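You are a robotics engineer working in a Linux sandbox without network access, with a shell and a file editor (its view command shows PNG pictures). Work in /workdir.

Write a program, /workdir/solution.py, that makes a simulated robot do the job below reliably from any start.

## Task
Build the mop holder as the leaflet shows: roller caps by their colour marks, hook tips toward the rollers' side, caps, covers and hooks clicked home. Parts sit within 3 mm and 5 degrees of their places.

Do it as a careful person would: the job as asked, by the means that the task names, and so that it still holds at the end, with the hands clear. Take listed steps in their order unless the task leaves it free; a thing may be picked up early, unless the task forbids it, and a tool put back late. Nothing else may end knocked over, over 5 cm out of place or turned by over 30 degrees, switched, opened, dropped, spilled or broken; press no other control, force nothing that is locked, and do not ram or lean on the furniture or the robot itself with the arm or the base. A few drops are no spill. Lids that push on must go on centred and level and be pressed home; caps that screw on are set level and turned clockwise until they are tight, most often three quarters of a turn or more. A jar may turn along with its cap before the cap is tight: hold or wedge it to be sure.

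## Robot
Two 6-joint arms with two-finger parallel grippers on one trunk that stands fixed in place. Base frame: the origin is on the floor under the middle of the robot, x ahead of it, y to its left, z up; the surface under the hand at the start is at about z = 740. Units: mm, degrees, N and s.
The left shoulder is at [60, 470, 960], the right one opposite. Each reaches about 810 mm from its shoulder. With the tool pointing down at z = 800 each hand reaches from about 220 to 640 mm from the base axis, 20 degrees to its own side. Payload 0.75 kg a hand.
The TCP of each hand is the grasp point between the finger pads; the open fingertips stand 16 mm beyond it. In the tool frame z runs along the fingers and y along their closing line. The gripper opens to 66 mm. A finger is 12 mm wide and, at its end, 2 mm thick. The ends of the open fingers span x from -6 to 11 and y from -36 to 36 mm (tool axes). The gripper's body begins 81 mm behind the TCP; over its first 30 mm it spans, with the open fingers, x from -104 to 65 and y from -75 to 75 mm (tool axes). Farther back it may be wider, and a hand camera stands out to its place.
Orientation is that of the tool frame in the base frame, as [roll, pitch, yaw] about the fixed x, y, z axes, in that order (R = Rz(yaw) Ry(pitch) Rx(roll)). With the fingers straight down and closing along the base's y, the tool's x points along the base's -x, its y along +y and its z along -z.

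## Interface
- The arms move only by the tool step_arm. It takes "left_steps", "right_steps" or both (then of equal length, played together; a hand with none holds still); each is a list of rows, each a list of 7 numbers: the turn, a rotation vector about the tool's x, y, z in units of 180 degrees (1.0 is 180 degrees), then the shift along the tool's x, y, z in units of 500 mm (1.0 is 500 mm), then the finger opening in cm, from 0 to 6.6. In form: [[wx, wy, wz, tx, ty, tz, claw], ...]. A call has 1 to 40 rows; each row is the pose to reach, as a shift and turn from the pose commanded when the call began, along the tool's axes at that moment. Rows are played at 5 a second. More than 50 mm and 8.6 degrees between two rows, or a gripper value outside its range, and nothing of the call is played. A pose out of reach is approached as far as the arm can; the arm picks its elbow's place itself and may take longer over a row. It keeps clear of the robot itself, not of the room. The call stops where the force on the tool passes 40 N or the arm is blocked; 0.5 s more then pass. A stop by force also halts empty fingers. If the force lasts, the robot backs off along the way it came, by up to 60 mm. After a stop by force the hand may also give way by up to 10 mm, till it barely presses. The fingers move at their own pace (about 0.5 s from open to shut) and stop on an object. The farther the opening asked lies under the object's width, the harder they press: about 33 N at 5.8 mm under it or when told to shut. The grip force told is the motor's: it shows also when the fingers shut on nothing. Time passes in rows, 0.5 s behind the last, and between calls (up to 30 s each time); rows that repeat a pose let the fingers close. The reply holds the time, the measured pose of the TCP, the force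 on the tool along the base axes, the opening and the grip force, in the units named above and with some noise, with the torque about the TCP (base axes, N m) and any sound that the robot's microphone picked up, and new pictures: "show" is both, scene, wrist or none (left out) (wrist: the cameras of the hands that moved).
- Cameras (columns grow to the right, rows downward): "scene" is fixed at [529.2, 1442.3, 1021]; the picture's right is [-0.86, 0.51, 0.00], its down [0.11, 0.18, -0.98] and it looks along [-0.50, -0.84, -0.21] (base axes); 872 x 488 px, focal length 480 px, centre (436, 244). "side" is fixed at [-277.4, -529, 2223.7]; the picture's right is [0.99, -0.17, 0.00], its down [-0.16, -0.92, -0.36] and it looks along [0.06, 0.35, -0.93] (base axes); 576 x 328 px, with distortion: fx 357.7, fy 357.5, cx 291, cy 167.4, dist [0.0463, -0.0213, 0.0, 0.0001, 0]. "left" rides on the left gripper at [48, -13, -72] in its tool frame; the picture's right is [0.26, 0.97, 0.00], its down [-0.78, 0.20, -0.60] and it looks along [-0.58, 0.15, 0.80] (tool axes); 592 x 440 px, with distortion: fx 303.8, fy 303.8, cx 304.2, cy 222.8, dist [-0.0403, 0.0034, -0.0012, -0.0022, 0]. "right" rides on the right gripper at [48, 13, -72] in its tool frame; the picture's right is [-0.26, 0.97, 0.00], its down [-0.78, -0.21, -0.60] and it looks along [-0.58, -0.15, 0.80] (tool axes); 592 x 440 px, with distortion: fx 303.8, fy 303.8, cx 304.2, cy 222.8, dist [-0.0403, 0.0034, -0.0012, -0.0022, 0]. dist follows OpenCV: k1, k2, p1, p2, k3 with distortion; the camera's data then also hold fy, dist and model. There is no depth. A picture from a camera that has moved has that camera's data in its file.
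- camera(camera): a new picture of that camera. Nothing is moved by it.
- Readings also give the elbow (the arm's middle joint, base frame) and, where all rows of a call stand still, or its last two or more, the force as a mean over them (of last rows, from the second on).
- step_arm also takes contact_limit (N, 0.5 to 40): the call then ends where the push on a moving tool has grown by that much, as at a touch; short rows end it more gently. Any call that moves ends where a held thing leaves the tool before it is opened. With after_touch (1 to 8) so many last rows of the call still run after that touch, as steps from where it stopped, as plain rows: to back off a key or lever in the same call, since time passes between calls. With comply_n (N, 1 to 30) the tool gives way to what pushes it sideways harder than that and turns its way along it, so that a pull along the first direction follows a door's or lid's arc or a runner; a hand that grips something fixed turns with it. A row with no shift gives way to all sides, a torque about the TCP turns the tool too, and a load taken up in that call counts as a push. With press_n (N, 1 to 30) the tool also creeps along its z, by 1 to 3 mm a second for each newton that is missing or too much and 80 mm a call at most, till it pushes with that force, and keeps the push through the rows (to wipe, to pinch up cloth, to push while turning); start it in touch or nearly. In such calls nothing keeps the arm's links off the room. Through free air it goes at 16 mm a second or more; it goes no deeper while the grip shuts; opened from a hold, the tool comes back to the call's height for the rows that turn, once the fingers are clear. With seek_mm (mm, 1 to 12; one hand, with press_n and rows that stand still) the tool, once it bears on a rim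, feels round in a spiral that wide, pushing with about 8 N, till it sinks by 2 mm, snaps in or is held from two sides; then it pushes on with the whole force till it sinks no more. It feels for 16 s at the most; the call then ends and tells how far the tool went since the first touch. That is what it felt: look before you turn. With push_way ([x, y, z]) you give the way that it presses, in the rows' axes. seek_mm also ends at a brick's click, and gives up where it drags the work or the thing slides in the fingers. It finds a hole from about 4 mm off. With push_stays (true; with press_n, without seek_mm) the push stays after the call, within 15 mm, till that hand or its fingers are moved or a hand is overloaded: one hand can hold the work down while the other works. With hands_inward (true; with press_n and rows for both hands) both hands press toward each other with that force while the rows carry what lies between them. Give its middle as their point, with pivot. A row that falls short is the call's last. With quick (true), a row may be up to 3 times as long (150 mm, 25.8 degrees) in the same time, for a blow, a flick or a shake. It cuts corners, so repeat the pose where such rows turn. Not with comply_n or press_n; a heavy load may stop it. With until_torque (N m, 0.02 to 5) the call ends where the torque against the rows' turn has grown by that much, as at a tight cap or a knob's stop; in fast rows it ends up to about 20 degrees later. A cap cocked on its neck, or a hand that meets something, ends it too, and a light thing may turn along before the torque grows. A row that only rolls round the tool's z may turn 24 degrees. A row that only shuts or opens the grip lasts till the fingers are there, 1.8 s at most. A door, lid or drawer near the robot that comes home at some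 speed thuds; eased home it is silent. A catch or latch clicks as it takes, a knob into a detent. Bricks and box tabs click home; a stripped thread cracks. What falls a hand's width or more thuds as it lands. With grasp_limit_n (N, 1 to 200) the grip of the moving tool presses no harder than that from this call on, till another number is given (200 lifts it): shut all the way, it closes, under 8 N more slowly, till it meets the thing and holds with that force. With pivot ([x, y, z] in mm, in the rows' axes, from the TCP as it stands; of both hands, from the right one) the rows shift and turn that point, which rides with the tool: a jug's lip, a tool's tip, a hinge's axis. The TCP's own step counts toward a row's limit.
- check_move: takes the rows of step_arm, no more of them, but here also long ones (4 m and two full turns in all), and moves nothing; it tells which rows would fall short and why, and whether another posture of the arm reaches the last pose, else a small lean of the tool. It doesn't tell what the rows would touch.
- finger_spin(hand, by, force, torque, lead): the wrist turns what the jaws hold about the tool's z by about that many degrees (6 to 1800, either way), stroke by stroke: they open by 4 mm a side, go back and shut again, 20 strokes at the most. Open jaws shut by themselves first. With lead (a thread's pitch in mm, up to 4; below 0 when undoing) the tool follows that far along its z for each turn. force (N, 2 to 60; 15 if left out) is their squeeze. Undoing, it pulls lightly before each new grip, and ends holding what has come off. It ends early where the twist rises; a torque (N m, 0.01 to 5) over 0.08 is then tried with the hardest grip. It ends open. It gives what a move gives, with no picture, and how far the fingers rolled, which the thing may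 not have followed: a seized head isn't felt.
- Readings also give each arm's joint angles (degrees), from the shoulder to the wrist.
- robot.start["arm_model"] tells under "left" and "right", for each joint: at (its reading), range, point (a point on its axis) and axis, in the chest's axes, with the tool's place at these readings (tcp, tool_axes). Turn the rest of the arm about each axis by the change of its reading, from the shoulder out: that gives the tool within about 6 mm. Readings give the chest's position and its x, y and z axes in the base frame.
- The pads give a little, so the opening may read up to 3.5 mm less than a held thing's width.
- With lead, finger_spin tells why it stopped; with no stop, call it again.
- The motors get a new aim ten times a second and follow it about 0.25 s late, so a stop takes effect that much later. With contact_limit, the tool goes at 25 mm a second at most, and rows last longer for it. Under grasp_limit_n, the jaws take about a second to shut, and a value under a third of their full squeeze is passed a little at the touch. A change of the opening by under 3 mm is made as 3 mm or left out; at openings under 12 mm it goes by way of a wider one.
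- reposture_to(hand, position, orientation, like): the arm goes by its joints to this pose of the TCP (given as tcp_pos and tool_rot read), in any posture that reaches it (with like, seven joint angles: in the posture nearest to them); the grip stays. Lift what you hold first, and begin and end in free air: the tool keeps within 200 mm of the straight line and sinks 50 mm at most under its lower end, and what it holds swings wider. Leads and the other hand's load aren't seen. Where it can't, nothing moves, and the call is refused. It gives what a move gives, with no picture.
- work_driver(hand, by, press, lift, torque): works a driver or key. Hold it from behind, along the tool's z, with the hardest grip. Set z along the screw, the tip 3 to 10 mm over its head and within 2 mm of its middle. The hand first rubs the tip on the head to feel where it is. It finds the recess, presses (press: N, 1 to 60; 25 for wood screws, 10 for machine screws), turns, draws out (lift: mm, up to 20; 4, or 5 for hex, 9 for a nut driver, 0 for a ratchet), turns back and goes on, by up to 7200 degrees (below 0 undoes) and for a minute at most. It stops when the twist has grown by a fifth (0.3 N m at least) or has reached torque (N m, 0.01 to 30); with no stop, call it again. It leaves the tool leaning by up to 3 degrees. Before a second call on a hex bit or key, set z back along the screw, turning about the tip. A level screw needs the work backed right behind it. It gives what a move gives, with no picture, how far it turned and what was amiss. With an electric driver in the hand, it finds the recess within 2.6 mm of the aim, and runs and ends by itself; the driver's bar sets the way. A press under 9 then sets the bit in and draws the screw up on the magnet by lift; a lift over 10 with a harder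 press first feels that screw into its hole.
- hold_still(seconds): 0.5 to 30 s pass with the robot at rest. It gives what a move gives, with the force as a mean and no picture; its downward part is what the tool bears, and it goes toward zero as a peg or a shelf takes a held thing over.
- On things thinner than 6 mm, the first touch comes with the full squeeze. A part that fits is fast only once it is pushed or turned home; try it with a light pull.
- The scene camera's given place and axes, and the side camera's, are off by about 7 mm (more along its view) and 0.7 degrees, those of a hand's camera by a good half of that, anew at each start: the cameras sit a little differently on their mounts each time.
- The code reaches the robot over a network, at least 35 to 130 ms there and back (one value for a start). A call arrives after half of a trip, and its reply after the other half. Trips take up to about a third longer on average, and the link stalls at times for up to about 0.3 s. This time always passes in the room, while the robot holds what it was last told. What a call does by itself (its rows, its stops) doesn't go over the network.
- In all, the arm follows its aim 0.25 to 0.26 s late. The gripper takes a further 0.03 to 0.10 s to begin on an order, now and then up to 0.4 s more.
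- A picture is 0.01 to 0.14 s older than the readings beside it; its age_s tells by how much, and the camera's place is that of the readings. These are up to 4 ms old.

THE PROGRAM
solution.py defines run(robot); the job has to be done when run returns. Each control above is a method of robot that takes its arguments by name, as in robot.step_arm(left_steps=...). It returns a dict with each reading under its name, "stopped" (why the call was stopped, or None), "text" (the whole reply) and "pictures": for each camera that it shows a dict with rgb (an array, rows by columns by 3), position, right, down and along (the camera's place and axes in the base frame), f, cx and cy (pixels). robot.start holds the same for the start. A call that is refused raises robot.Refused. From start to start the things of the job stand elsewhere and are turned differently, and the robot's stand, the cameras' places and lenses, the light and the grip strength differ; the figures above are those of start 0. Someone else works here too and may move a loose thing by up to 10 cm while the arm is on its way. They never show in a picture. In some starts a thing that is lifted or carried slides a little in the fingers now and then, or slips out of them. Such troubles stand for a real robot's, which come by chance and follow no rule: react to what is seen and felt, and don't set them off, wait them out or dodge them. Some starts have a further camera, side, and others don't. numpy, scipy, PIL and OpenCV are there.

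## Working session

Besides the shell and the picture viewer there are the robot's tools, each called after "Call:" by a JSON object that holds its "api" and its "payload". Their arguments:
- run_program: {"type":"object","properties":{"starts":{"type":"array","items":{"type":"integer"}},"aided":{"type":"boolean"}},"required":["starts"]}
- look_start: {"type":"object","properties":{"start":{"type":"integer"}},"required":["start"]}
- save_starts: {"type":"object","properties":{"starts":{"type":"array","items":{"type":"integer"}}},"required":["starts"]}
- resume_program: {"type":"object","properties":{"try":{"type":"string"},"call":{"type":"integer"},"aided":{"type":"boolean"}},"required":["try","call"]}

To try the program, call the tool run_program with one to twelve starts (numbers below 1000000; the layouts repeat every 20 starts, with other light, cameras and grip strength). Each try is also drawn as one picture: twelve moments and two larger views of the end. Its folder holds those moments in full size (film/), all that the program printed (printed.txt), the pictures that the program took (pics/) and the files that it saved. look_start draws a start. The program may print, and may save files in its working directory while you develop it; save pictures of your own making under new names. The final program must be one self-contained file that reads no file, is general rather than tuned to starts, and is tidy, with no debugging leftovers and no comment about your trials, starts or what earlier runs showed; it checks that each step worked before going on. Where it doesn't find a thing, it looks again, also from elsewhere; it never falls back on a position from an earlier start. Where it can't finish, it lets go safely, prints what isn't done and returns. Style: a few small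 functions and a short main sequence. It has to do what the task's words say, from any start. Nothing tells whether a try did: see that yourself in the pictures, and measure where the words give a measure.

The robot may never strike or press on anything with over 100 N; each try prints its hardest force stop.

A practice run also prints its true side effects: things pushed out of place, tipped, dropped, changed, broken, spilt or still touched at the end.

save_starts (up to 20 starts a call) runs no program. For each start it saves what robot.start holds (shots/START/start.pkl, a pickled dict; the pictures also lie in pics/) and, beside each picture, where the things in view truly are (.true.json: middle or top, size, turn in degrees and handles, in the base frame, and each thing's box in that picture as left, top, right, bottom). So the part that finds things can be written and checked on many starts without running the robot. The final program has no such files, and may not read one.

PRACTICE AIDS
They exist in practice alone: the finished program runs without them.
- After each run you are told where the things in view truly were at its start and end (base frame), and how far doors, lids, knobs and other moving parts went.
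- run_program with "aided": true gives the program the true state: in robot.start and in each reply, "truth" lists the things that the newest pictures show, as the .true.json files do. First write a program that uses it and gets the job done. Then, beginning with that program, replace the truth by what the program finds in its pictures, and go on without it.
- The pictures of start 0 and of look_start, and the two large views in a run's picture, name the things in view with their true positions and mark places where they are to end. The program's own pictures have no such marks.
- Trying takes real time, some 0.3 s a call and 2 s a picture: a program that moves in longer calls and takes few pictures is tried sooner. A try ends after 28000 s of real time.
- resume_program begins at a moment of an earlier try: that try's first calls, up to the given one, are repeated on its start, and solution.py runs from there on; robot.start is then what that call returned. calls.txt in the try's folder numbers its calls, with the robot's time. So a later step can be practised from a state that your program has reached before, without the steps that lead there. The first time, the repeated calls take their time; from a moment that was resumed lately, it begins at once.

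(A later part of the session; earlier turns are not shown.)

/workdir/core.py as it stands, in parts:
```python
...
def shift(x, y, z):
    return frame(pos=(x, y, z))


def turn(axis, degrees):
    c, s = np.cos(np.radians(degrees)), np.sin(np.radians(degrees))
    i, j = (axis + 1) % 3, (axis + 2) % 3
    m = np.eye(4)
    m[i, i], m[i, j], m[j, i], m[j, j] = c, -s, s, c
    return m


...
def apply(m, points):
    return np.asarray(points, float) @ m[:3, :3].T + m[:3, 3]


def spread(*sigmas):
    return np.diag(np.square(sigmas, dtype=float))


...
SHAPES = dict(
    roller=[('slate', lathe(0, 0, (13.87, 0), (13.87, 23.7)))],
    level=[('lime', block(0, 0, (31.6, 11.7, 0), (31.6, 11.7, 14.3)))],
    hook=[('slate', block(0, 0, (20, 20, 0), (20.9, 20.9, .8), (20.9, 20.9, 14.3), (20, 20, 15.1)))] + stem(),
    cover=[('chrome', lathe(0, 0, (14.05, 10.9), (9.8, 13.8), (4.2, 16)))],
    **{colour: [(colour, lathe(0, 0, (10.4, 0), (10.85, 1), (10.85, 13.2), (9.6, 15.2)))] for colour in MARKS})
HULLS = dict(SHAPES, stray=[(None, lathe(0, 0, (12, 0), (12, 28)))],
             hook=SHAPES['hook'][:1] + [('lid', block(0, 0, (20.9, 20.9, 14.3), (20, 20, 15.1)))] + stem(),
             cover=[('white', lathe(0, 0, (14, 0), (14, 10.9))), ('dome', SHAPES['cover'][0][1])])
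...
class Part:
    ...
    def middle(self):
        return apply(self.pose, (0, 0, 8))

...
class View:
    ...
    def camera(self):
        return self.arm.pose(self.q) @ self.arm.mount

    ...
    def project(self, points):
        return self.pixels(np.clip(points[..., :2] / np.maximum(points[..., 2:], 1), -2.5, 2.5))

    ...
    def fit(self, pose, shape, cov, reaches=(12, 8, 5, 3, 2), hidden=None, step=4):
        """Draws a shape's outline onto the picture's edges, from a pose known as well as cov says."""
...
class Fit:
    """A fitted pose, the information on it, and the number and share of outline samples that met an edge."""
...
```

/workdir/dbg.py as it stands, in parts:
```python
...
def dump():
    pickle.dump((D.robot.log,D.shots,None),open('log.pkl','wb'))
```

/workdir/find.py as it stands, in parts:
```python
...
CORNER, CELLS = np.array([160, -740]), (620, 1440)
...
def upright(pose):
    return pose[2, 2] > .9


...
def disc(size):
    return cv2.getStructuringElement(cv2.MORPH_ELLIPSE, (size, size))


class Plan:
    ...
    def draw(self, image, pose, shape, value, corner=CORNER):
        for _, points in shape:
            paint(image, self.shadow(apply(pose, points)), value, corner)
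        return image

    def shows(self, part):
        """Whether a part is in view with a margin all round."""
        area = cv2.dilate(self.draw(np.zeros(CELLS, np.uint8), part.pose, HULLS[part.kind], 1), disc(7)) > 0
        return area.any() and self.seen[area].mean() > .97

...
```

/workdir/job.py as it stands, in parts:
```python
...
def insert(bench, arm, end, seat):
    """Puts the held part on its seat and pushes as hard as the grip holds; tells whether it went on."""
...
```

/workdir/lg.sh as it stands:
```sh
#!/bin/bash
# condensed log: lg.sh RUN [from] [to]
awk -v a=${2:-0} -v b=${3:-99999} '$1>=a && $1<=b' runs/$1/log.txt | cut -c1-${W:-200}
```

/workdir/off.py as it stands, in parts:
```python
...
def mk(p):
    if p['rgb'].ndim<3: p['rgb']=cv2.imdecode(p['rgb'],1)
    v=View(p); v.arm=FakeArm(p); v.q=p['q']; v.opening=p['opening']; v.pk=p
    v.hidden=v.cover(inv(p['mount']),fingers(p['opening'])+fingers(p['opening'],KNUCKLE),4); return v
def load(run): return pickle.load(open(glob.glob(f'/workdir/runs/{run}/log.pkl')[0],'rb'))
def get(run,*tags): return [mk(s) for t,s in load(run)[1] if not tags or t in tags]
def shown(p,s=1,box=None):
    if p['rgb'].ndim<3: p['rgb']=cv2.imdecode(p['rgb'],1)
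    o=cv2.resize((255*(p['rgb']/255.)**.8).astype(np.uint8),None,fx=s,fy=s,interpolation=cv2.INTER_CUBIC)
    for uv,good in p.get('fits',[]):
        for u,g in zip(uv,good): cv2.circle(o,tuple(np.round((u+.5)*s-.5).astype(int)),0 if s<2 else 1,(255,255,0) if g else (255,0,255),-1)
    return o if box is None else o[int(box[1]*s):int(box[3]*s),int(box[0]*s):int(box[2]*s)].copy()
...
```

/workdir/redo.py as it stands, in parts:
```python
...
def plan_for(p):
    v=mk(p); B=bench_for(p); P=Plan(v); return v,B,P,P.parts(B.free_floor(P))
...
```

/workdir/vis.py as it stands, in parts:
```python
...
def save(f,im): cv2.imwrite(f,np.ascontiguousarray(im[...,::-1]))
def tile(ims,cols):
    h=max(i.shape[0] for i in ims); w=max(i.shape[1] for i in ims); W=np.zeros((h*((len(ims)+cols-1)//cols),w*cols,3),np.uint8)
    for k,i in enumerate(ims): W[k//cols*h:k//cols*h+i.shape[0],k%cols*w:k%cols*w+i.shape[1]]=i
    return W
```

```bash
cd /workdir && ./lg.sh 027_start104 700 760 | grep -v "lower\|push\| plate "| cut -c1-150; python3 off.py 027_start104 z 718 722 724 726 729 731 733 735 738 740 742 027_start113 504
```

```text
 701    sees ho_(447,-311)67/97 ho_(454,-443)85/93 co(559,-332)93/85
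 705    pick [0.5 0.7 0.8] width 21.4 moved [-0.8  0.   0.2]
 708    in hand 109 0.84 0.79 0.24 0.20 [ 0.2 -0.2 -0.4 -0.  -0.   0.1] 
 714    down 1.7
 718    sees ho_(338,5)86/85
 718 hook [ 57.5 -28. ] left cost 154.9 from [330.3   5.7 749.7] to [430.  330.  757.1]  lean 10.0 10.0 yaw -0.6 -0.6
 722    sees ho(338,5)86/87 st(388,24)0/0?
 722    not there
 722 hook [ 57.5 -28. ] left cost 5.9 from [338.5   5.2 740.3] to [443.1  49.1 752. ] FINAL lean 15.0 15.0 yaw -89.5 -87.7
 724    sees ho(338,5)99/98
 724    not there
 724 hook [ 57.5 -28. ] left cost 10.5 from [339.    5.8 740.2] to [443.1  49.1 752. ] FINAL lean 25.1 25.0 yaw -0.4 -87.7
 726    sees ho_(336,5)68/84
 726    not there
 726 hook [ 57.5 -28. ] left cost 159.9 from [328.4   5.2 750.5] to [430.  330.  757.1]  lean -10.0 -10.0 yaw 179.8 179.8
 729    sees ho(338,4)72/93 st(296,9)0/0?
 729    not there
 729 hook [ 57.5 -28. ] left cost 38.6 from [338.1   4.6 739.4] to [443.1  49.1 752. ] FINAL lean 10.0 10.0 yaw 2.8 -87.7
 731    sees ho(338,5)91/87 st(388,24)0/0?
 731    not there
 731 hook [ 57.5 -28. ] left cost 19.4 from [338.6   5.2 740.1] to [443.1  49.1 752. ] FINAL lean 30.0 30.0 yaw -89.2 -87.7
 733    sees ho(338,6)99/97
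 733    not there
 733 hook [ 57.5 -28. ] left cost 40.5 from [338.5   6.3 740.1] to [443.1  49.1 752. ] FINAL lean 25.1 25.0 yaw 0.4 -87.7
 735    sees ho_(335,6)72/84
 735    not there
 735 hook [ 57.5 -28. ] left cost 66.0 from [327.3   4.5 750.2] to [430.  330.  748.4]  lean -22.0 42.0 yaw 12.8 -150.0
 738    sees ho(338,5)96/97 st(389,24)0/0?
 738    not there
 738 hook [ 57.5 -28. ] right cost 42.8 from [338.6   5.8 740. ] to [343.   5. 740.]  lean 10.1 10.0 yaw 90.0 30.0
 742    sees ho(338,5)99/83
 747    pick [-0.1 -0.1 -0.1] width 21.4 moved [ 0.3 -0.6  1.1]
 750    in hand 50 0.60 0.54 0.19 0.15 [-0.5  0.2 -0.2  0.   0.   0. ] 
 757    down 0.8
```

View /workdir/v/a.png

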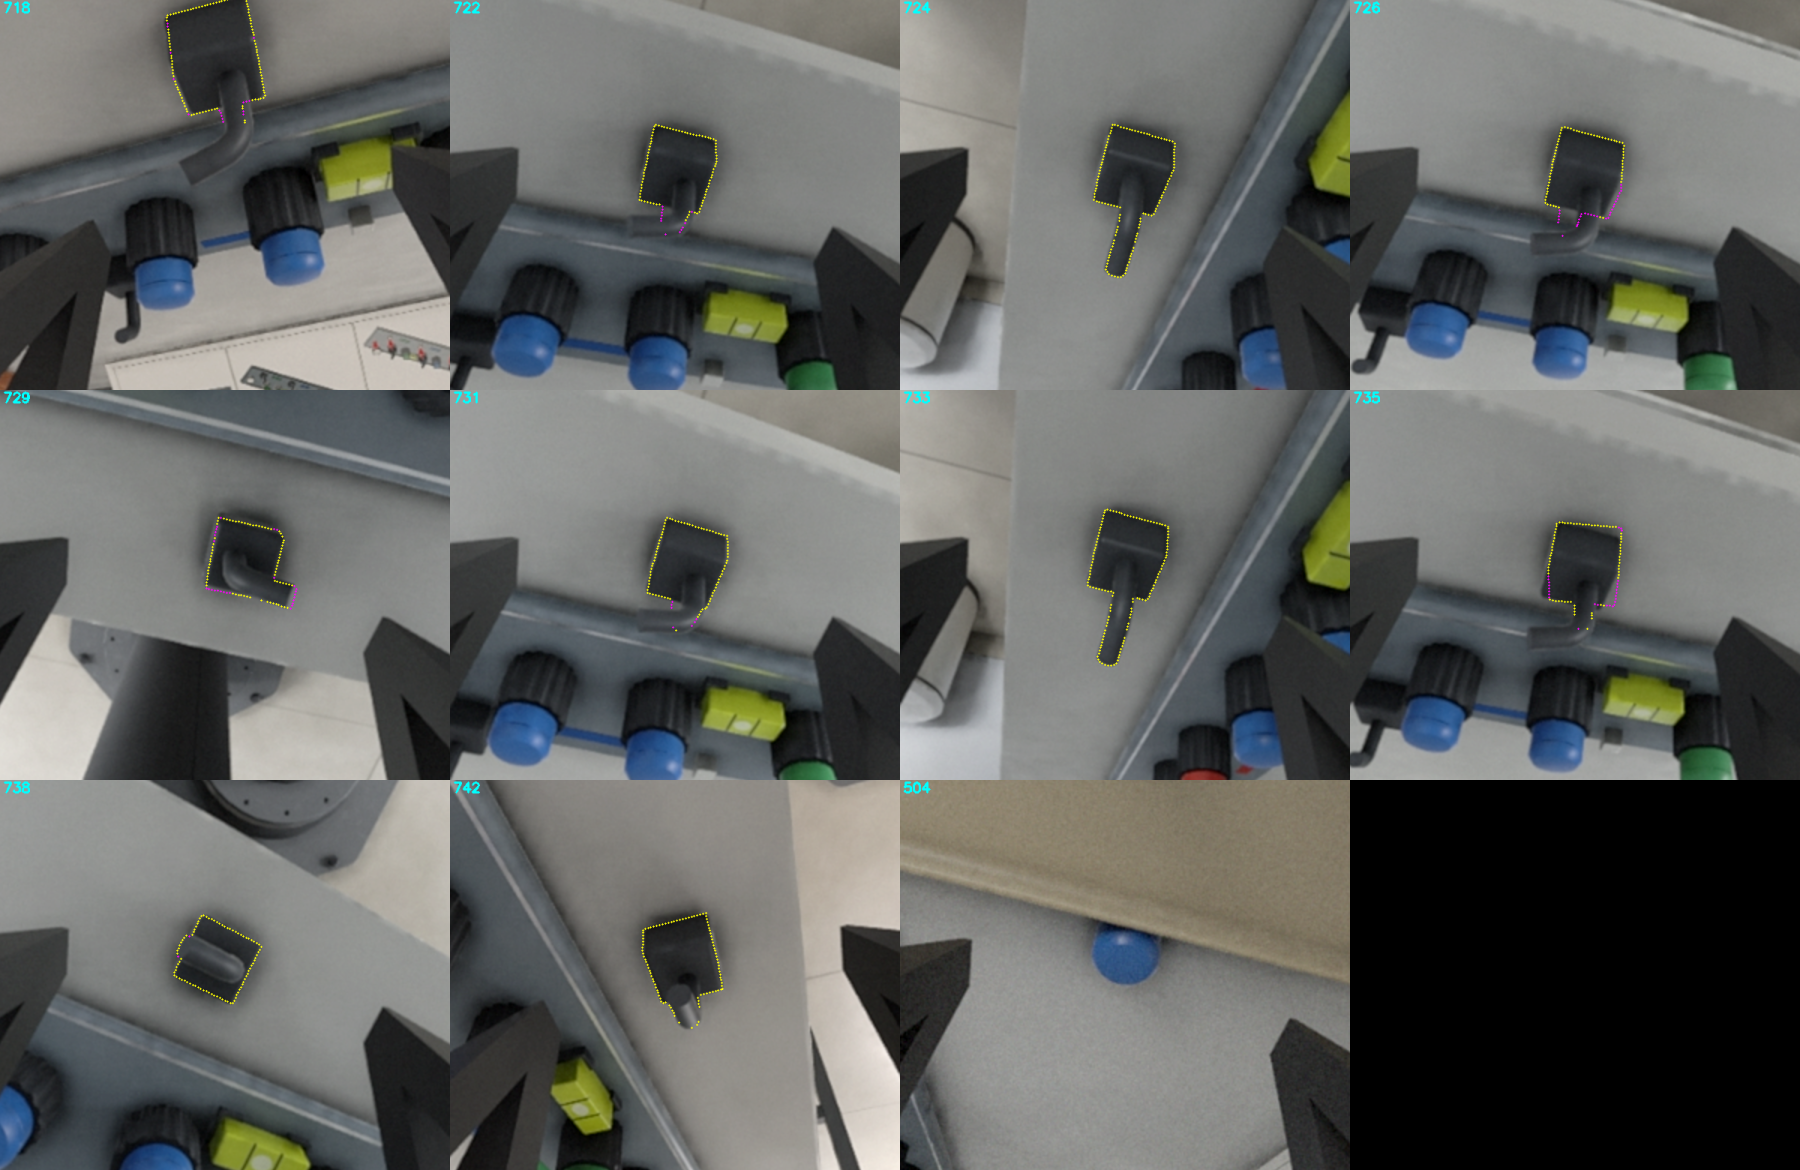

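```bash
cd /workdir && cat > /tmp/hk4.py <<'E'
import sys; sys.path.insert(0,'/workdir')
from off import *
ims=[]
for run in sys.argv[1:]:
    for k,p in load(run)[1]:
        if p.get('kind')=='hook':
            v=mk(p); held=p['held']
            lean=np.degrees(np.arccos(-held[2,2]))
            if lean>40: continue
            res=[]
            for a in (0,90,180,270):
                h=held@turn(2,a); axes=np.kron(np.eye(2),h[:3,:3])
                f=max((v.fit(inv(p['mount'])@h@shift(0,0,-mm),HULLS['hook'],axes.T@spread(1.2,.4,.6,.3,.4,.3)@axes,(6,4,3,2),step=3) for mm in (0,2.5)),key=lambda f:f.share)
                res.append(f)
            print(run[-3:],k,'lean %2d'%lean,'tip',np.round(held[:3,1]),' '.join('%3d/%.2f'%(f.hits,f.share) for f in res),'BAD' if max(res,key=Fit.merit) is not res[0] else '', 'bad' if max(res,key=lambda f:f.share) is not res[0] else '')
            if len(ims)<12: p['fits']=[(res[0].dbg[0],res[0].dbg[4])]; ims.append(shown(p,1.5,(130,120,430,380)))
save('/workdir/v/a.png',tile(ims,4))
E
python3 /tmp/hk4.py 027_start104 027_start105 027_start108 027_start109 027_start110 027_start113 019_start0 019_start3
```

```text
104 646 lean 10 tip [0. 1. 0.]  96/0.81  60/0.71  44/0.40  64/0.55  
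104 682 lean 15 tip [0. 1. 0.] 101/0.82  60/0.61  50/0.43  58/0.48  
104 750 lean 10 tip [ 1. -0. -0.]  50/0.60  49/0.45  58/0.50  50/0.44  
104 772 lean 15 tip [-0. -1.  0.] 124/0.95  63/0.48  51/0.39  69/0.66  
104 891 lean  9 tip [-0. -1.  0.] 120/0.94  44/0.36  39/0.33  51/0.52  
105 776 lean 10 tip [0. 1. 0.]  93/0.92  42/0.54  37/0.37  59/0.51  
105 829 lean  9 tip [-0. -1.  0.]  79/0.79  44/0.38  42/0.39  39/0.51  
105 883 lean  9 tip [-0. -1.  0.]  80/0.80  42/0.38  50/0.47  39/0.52  
105 977 lean  9 tip [-0. -1.  0.]  85/0.81  44/0.38  42/0.39  39/0.53  
108 621 lean  9 tip [0. 1. 0.]  91/0.85  38/0.48  38/0.34  41/0.36  
108 675 lean 10 tip [0. 1. 0.]  98/0.90  44/0.55  44/0.40  51/0.45  
108 745 lean 10 tip [-0. -1.  0.]  91/0.81  46/0.38  44/0.37  42/0.47  
108 821 lean 10 tip [-0. -1.  0.]  91/0.81  49/0.40  44/0.38  43/0.49  
109 701 lean 10 tip [0. 1. 0.]  88/0.86  57/0.67  55/0.57  42/0.38  
109 782 lean 10 tip [0. 1. 0.]  90/0.87  58/0.65  48/0.49  54/0.50  
109 840 lean 10 tip [-0. -1.  0.]  90/0.78  49/0.38  50/0.40  46/0.52  
109 918 lean  9 tip [-0. -1.  0.]  90/0.82  50/0.41  47/0.41  40/0.49  
110 663 lean 10 tip [0. 1. 0.]  97/0.82  50/0.60  45/0.41  57/0.46  
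110 714 lean 15 tip [0. 1. 0.] 103/0.84  53/0.56  54/0.46  63/0.52  
110 800 lean 10 tip [0. 1. 0.]  54/0.76  40/0.65  40/0.55  41/0.39  
113 721 lean  9 tip [0. 1. 0.] 104/0.85  48/0.47  48/0.38  45/0.35  
113 777 lean 10 tip [0. 1. 0.]  94/0.78  57/0.54  59/0.45  54/0.41  
113 837 lean  9 tip [-0. -1.  0.]  83/0.80  42/0.34  41/0.40  41/0.49  
113 909 lean 10 tip [-0. -1.  0.]  78/0.75  47/0.39  37/0.37  43/0.47  
rt3 668 lean 10 tip [0. 1. 0.]  47/0.64  35/0.53  37/0.49  48/0.46  
rt3 728 lean  0 tip [0. 1. 0.]  67/0.74  38/0.57  37/0.43  48/0.45  
rt3 784 lean 15 tip [0. 1. 0.]  84/0.79  52/0.58  40/0.37  48/0.42  
```

View /workdir/v/a.png

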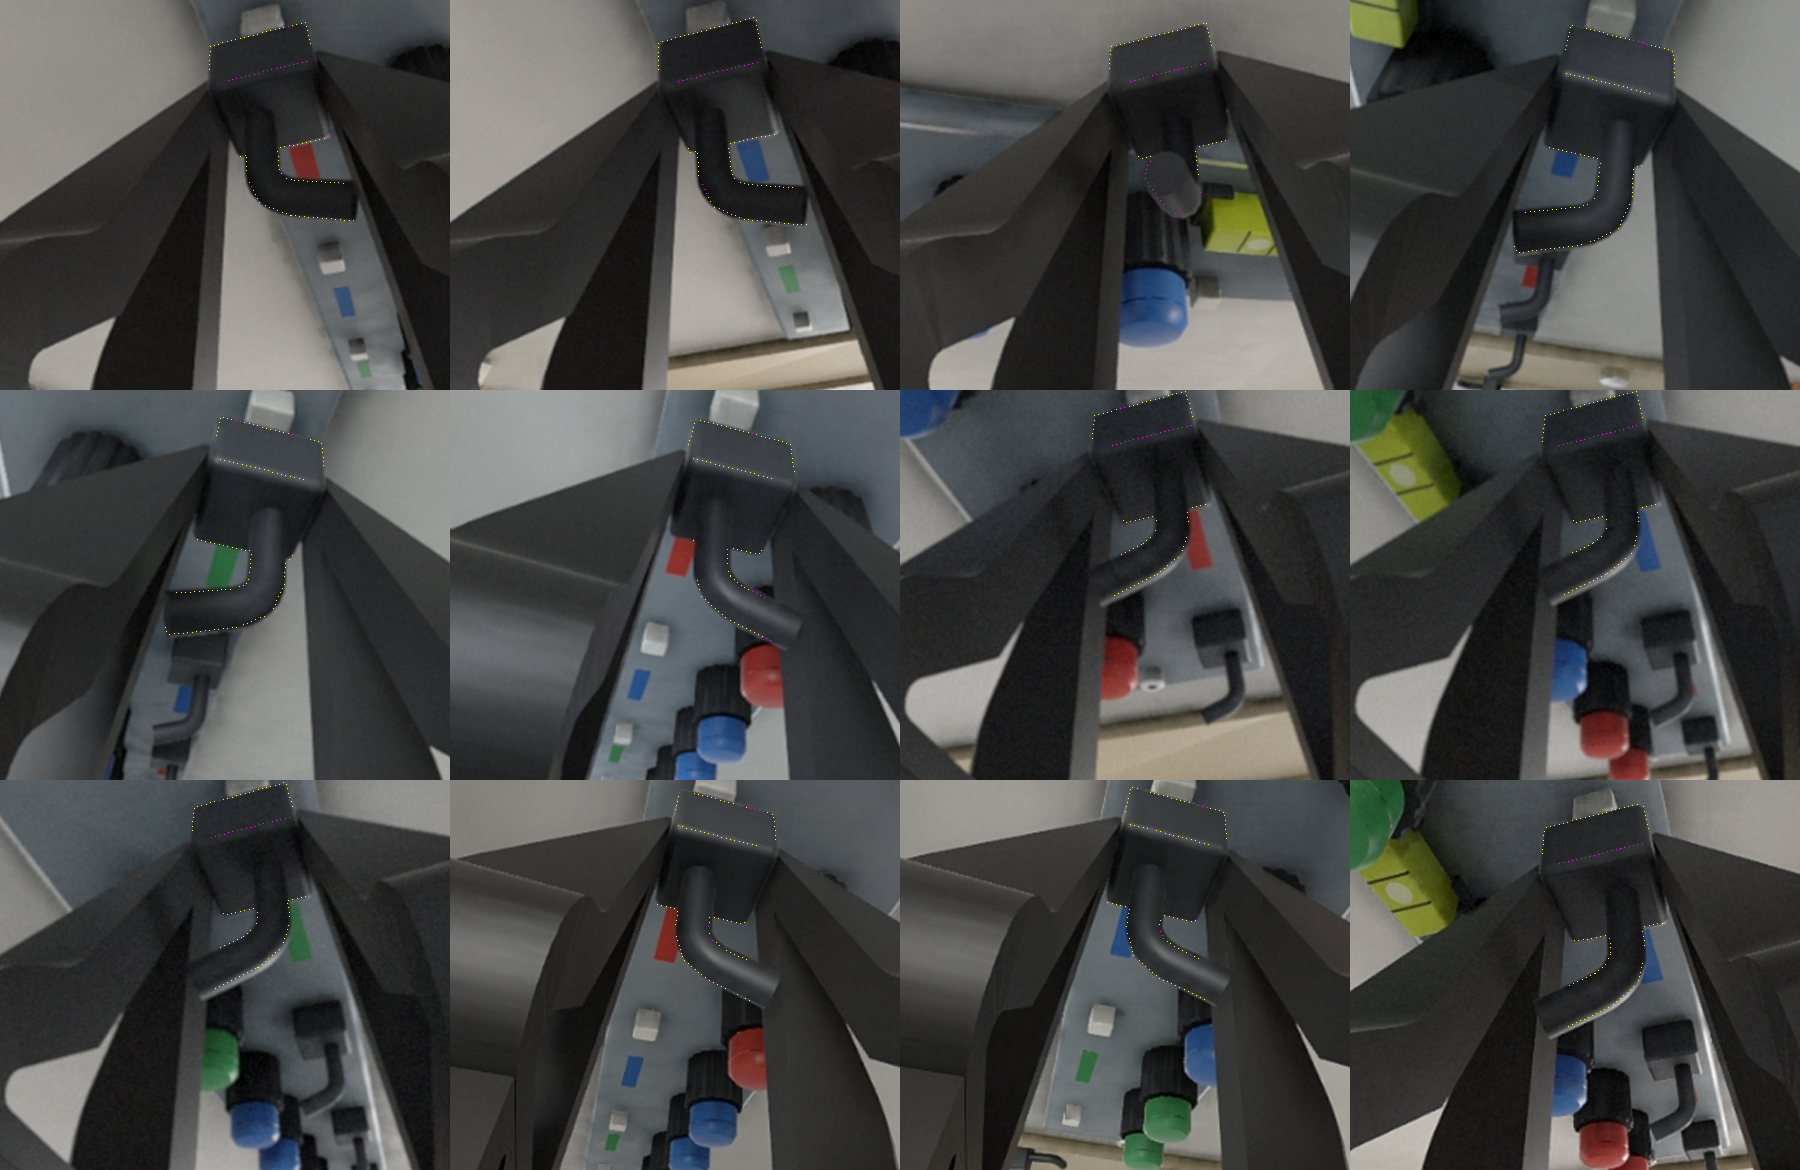

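```bash
cd /workdir && cat > /tmp/weak.py <<'E'
import sys,os; os.environ['OMP_NUM_THREADS']='1'; sys.path.insert(0,'/workdir')
from redo import *
cv2.setNumThreads(1)
from multiprocessing import Pool
def one(run):
    out=[]
    for k,p in load(run)[1]:
        if 'floor' not in p: continue
        v,B,P,F=plan_for(p)
        for q in P.tried:
            if q.fit.share<.4 or q.fill<.4: continue
            area=P.draw(np.zeros(CELLS,np.uint8),q.pose,SHAPES[q.kind],1)
            ring=(cv2.dilate(area,disc(17))>0)&(cv2.dilate(area,disc(7))==0)
            look=SHAPES[q.kind][0][0]
            r=(P.masks[look]|~P.seen)[ring].mean()
            uv=v.project(apply(inv(v.camera()),q.middle()))
            o=shown(dict(p,fits=[(q.fit.dbg[0],q.fit.dbg[4])] if hasattr(q.fit,'dbg') else []))
            out.append((run[-3:],k,q.kind,upright(q.pose),q.fit.share,q.fill,r,P.shows(q),q.middle(),cv2.getRectSubPix(o,(110,110),tuple(map(float,uv)))))
    return out
if __name__=='__main__':
    with Pool(2) as pool: R=sum(pool.map(one,sys.argv[1:],1),[])
    pickle.dump(R,open('/tmp/weak.pkl','wb')); print(len(R))
E
time python3 /tmp/weak.py 027_start104 027_start105 027_start106 027_start109 027_start110 027_start112 027_start113 027_start108
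```

```text
1994
real	6m26.335s
user	10m14.851s
sys	0m2.783s
```

```bash
cd /workdir && cat > /tmp/wk2.py <<'E'
import sys; sys.path.insert(0,'/workdir')
from off import *
R=pickle.load(open('/tmp/weak.pkl','rb'))
R=[r for r in R if not (r[0]=='108' and r[1]>980) and not (r[0]=='105' and r[1]>1130)]
sel=[r for r in R if eval(sys.argv[1],dict(kind=r[2],up=r[3],s=r[4],f=r[5],ring=r[6],shows=r[7]))]
sel.sort(key=lambda r:eval(sys.argv[2],dict(s=r[4],f=r[5],ring=r[6])))
print(len(sel))
if len(sel)>144: sel=[sel[i] for i in np.linspace(0,len(sel)-1,144).astype(int)]
ims=[]
for r in sel:
    o=r[9].copy(); cv2.putText(o,'%s%s %d/%d/%d'%(r[2][:2],'' if r[3] else '_',99*r[4],99*r[5],99*r[6]),(1,11),0,.4,(0,255,255),1); cv2.putText(o,'%s:%d%s'%(r[0],r[1],'' if r[7] else '?'),(1,106),0,.38,(0,255,0),1); ims.append(o)
save('/workdir/v/a.png',tile(ims,16))
E
python3 /tmp/wk2.py "kind=='cover' and f>.5 and s>.42 and (s<.75 or ring>.15)" "ring"
```

```text
283
```

View /workdir/v/a.png

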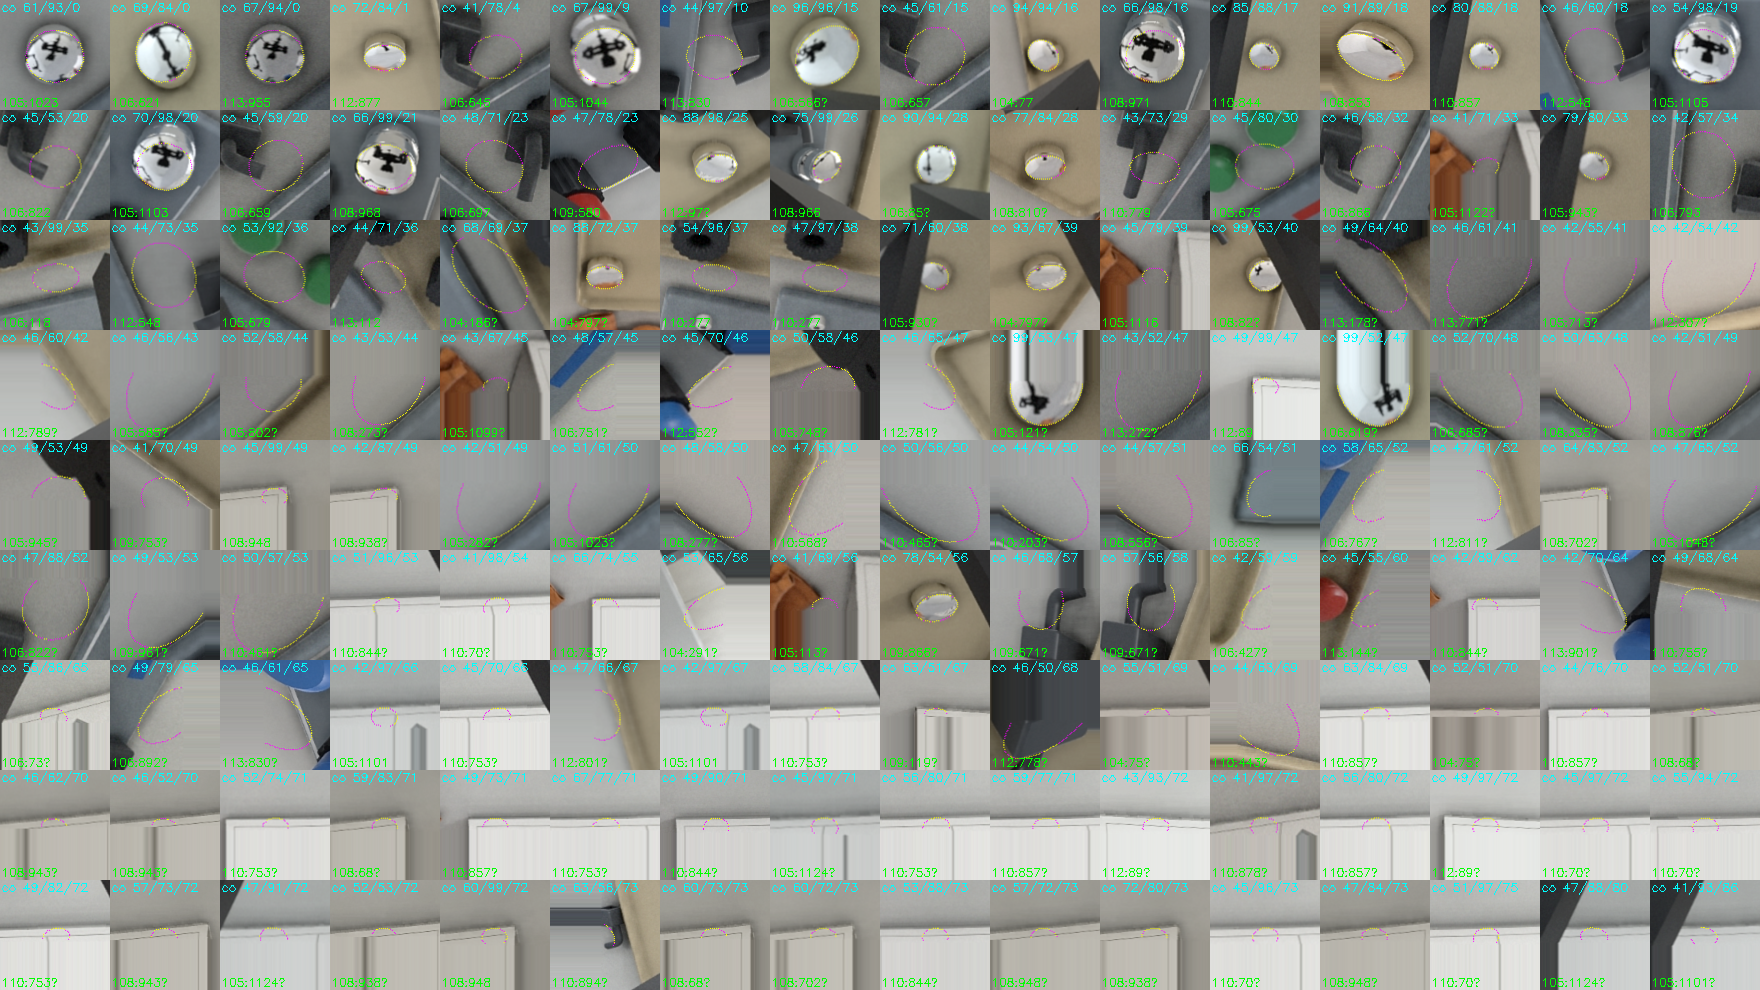

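```bash
cd /workdir && python3 /tmp/wk2.py "kind!='cover' and f>.5 and s>.48 and s+f>1.3 and (s<.67 or (s+f-ring<1.3 and shows))" "s+f-ring"
```

```text
31
```

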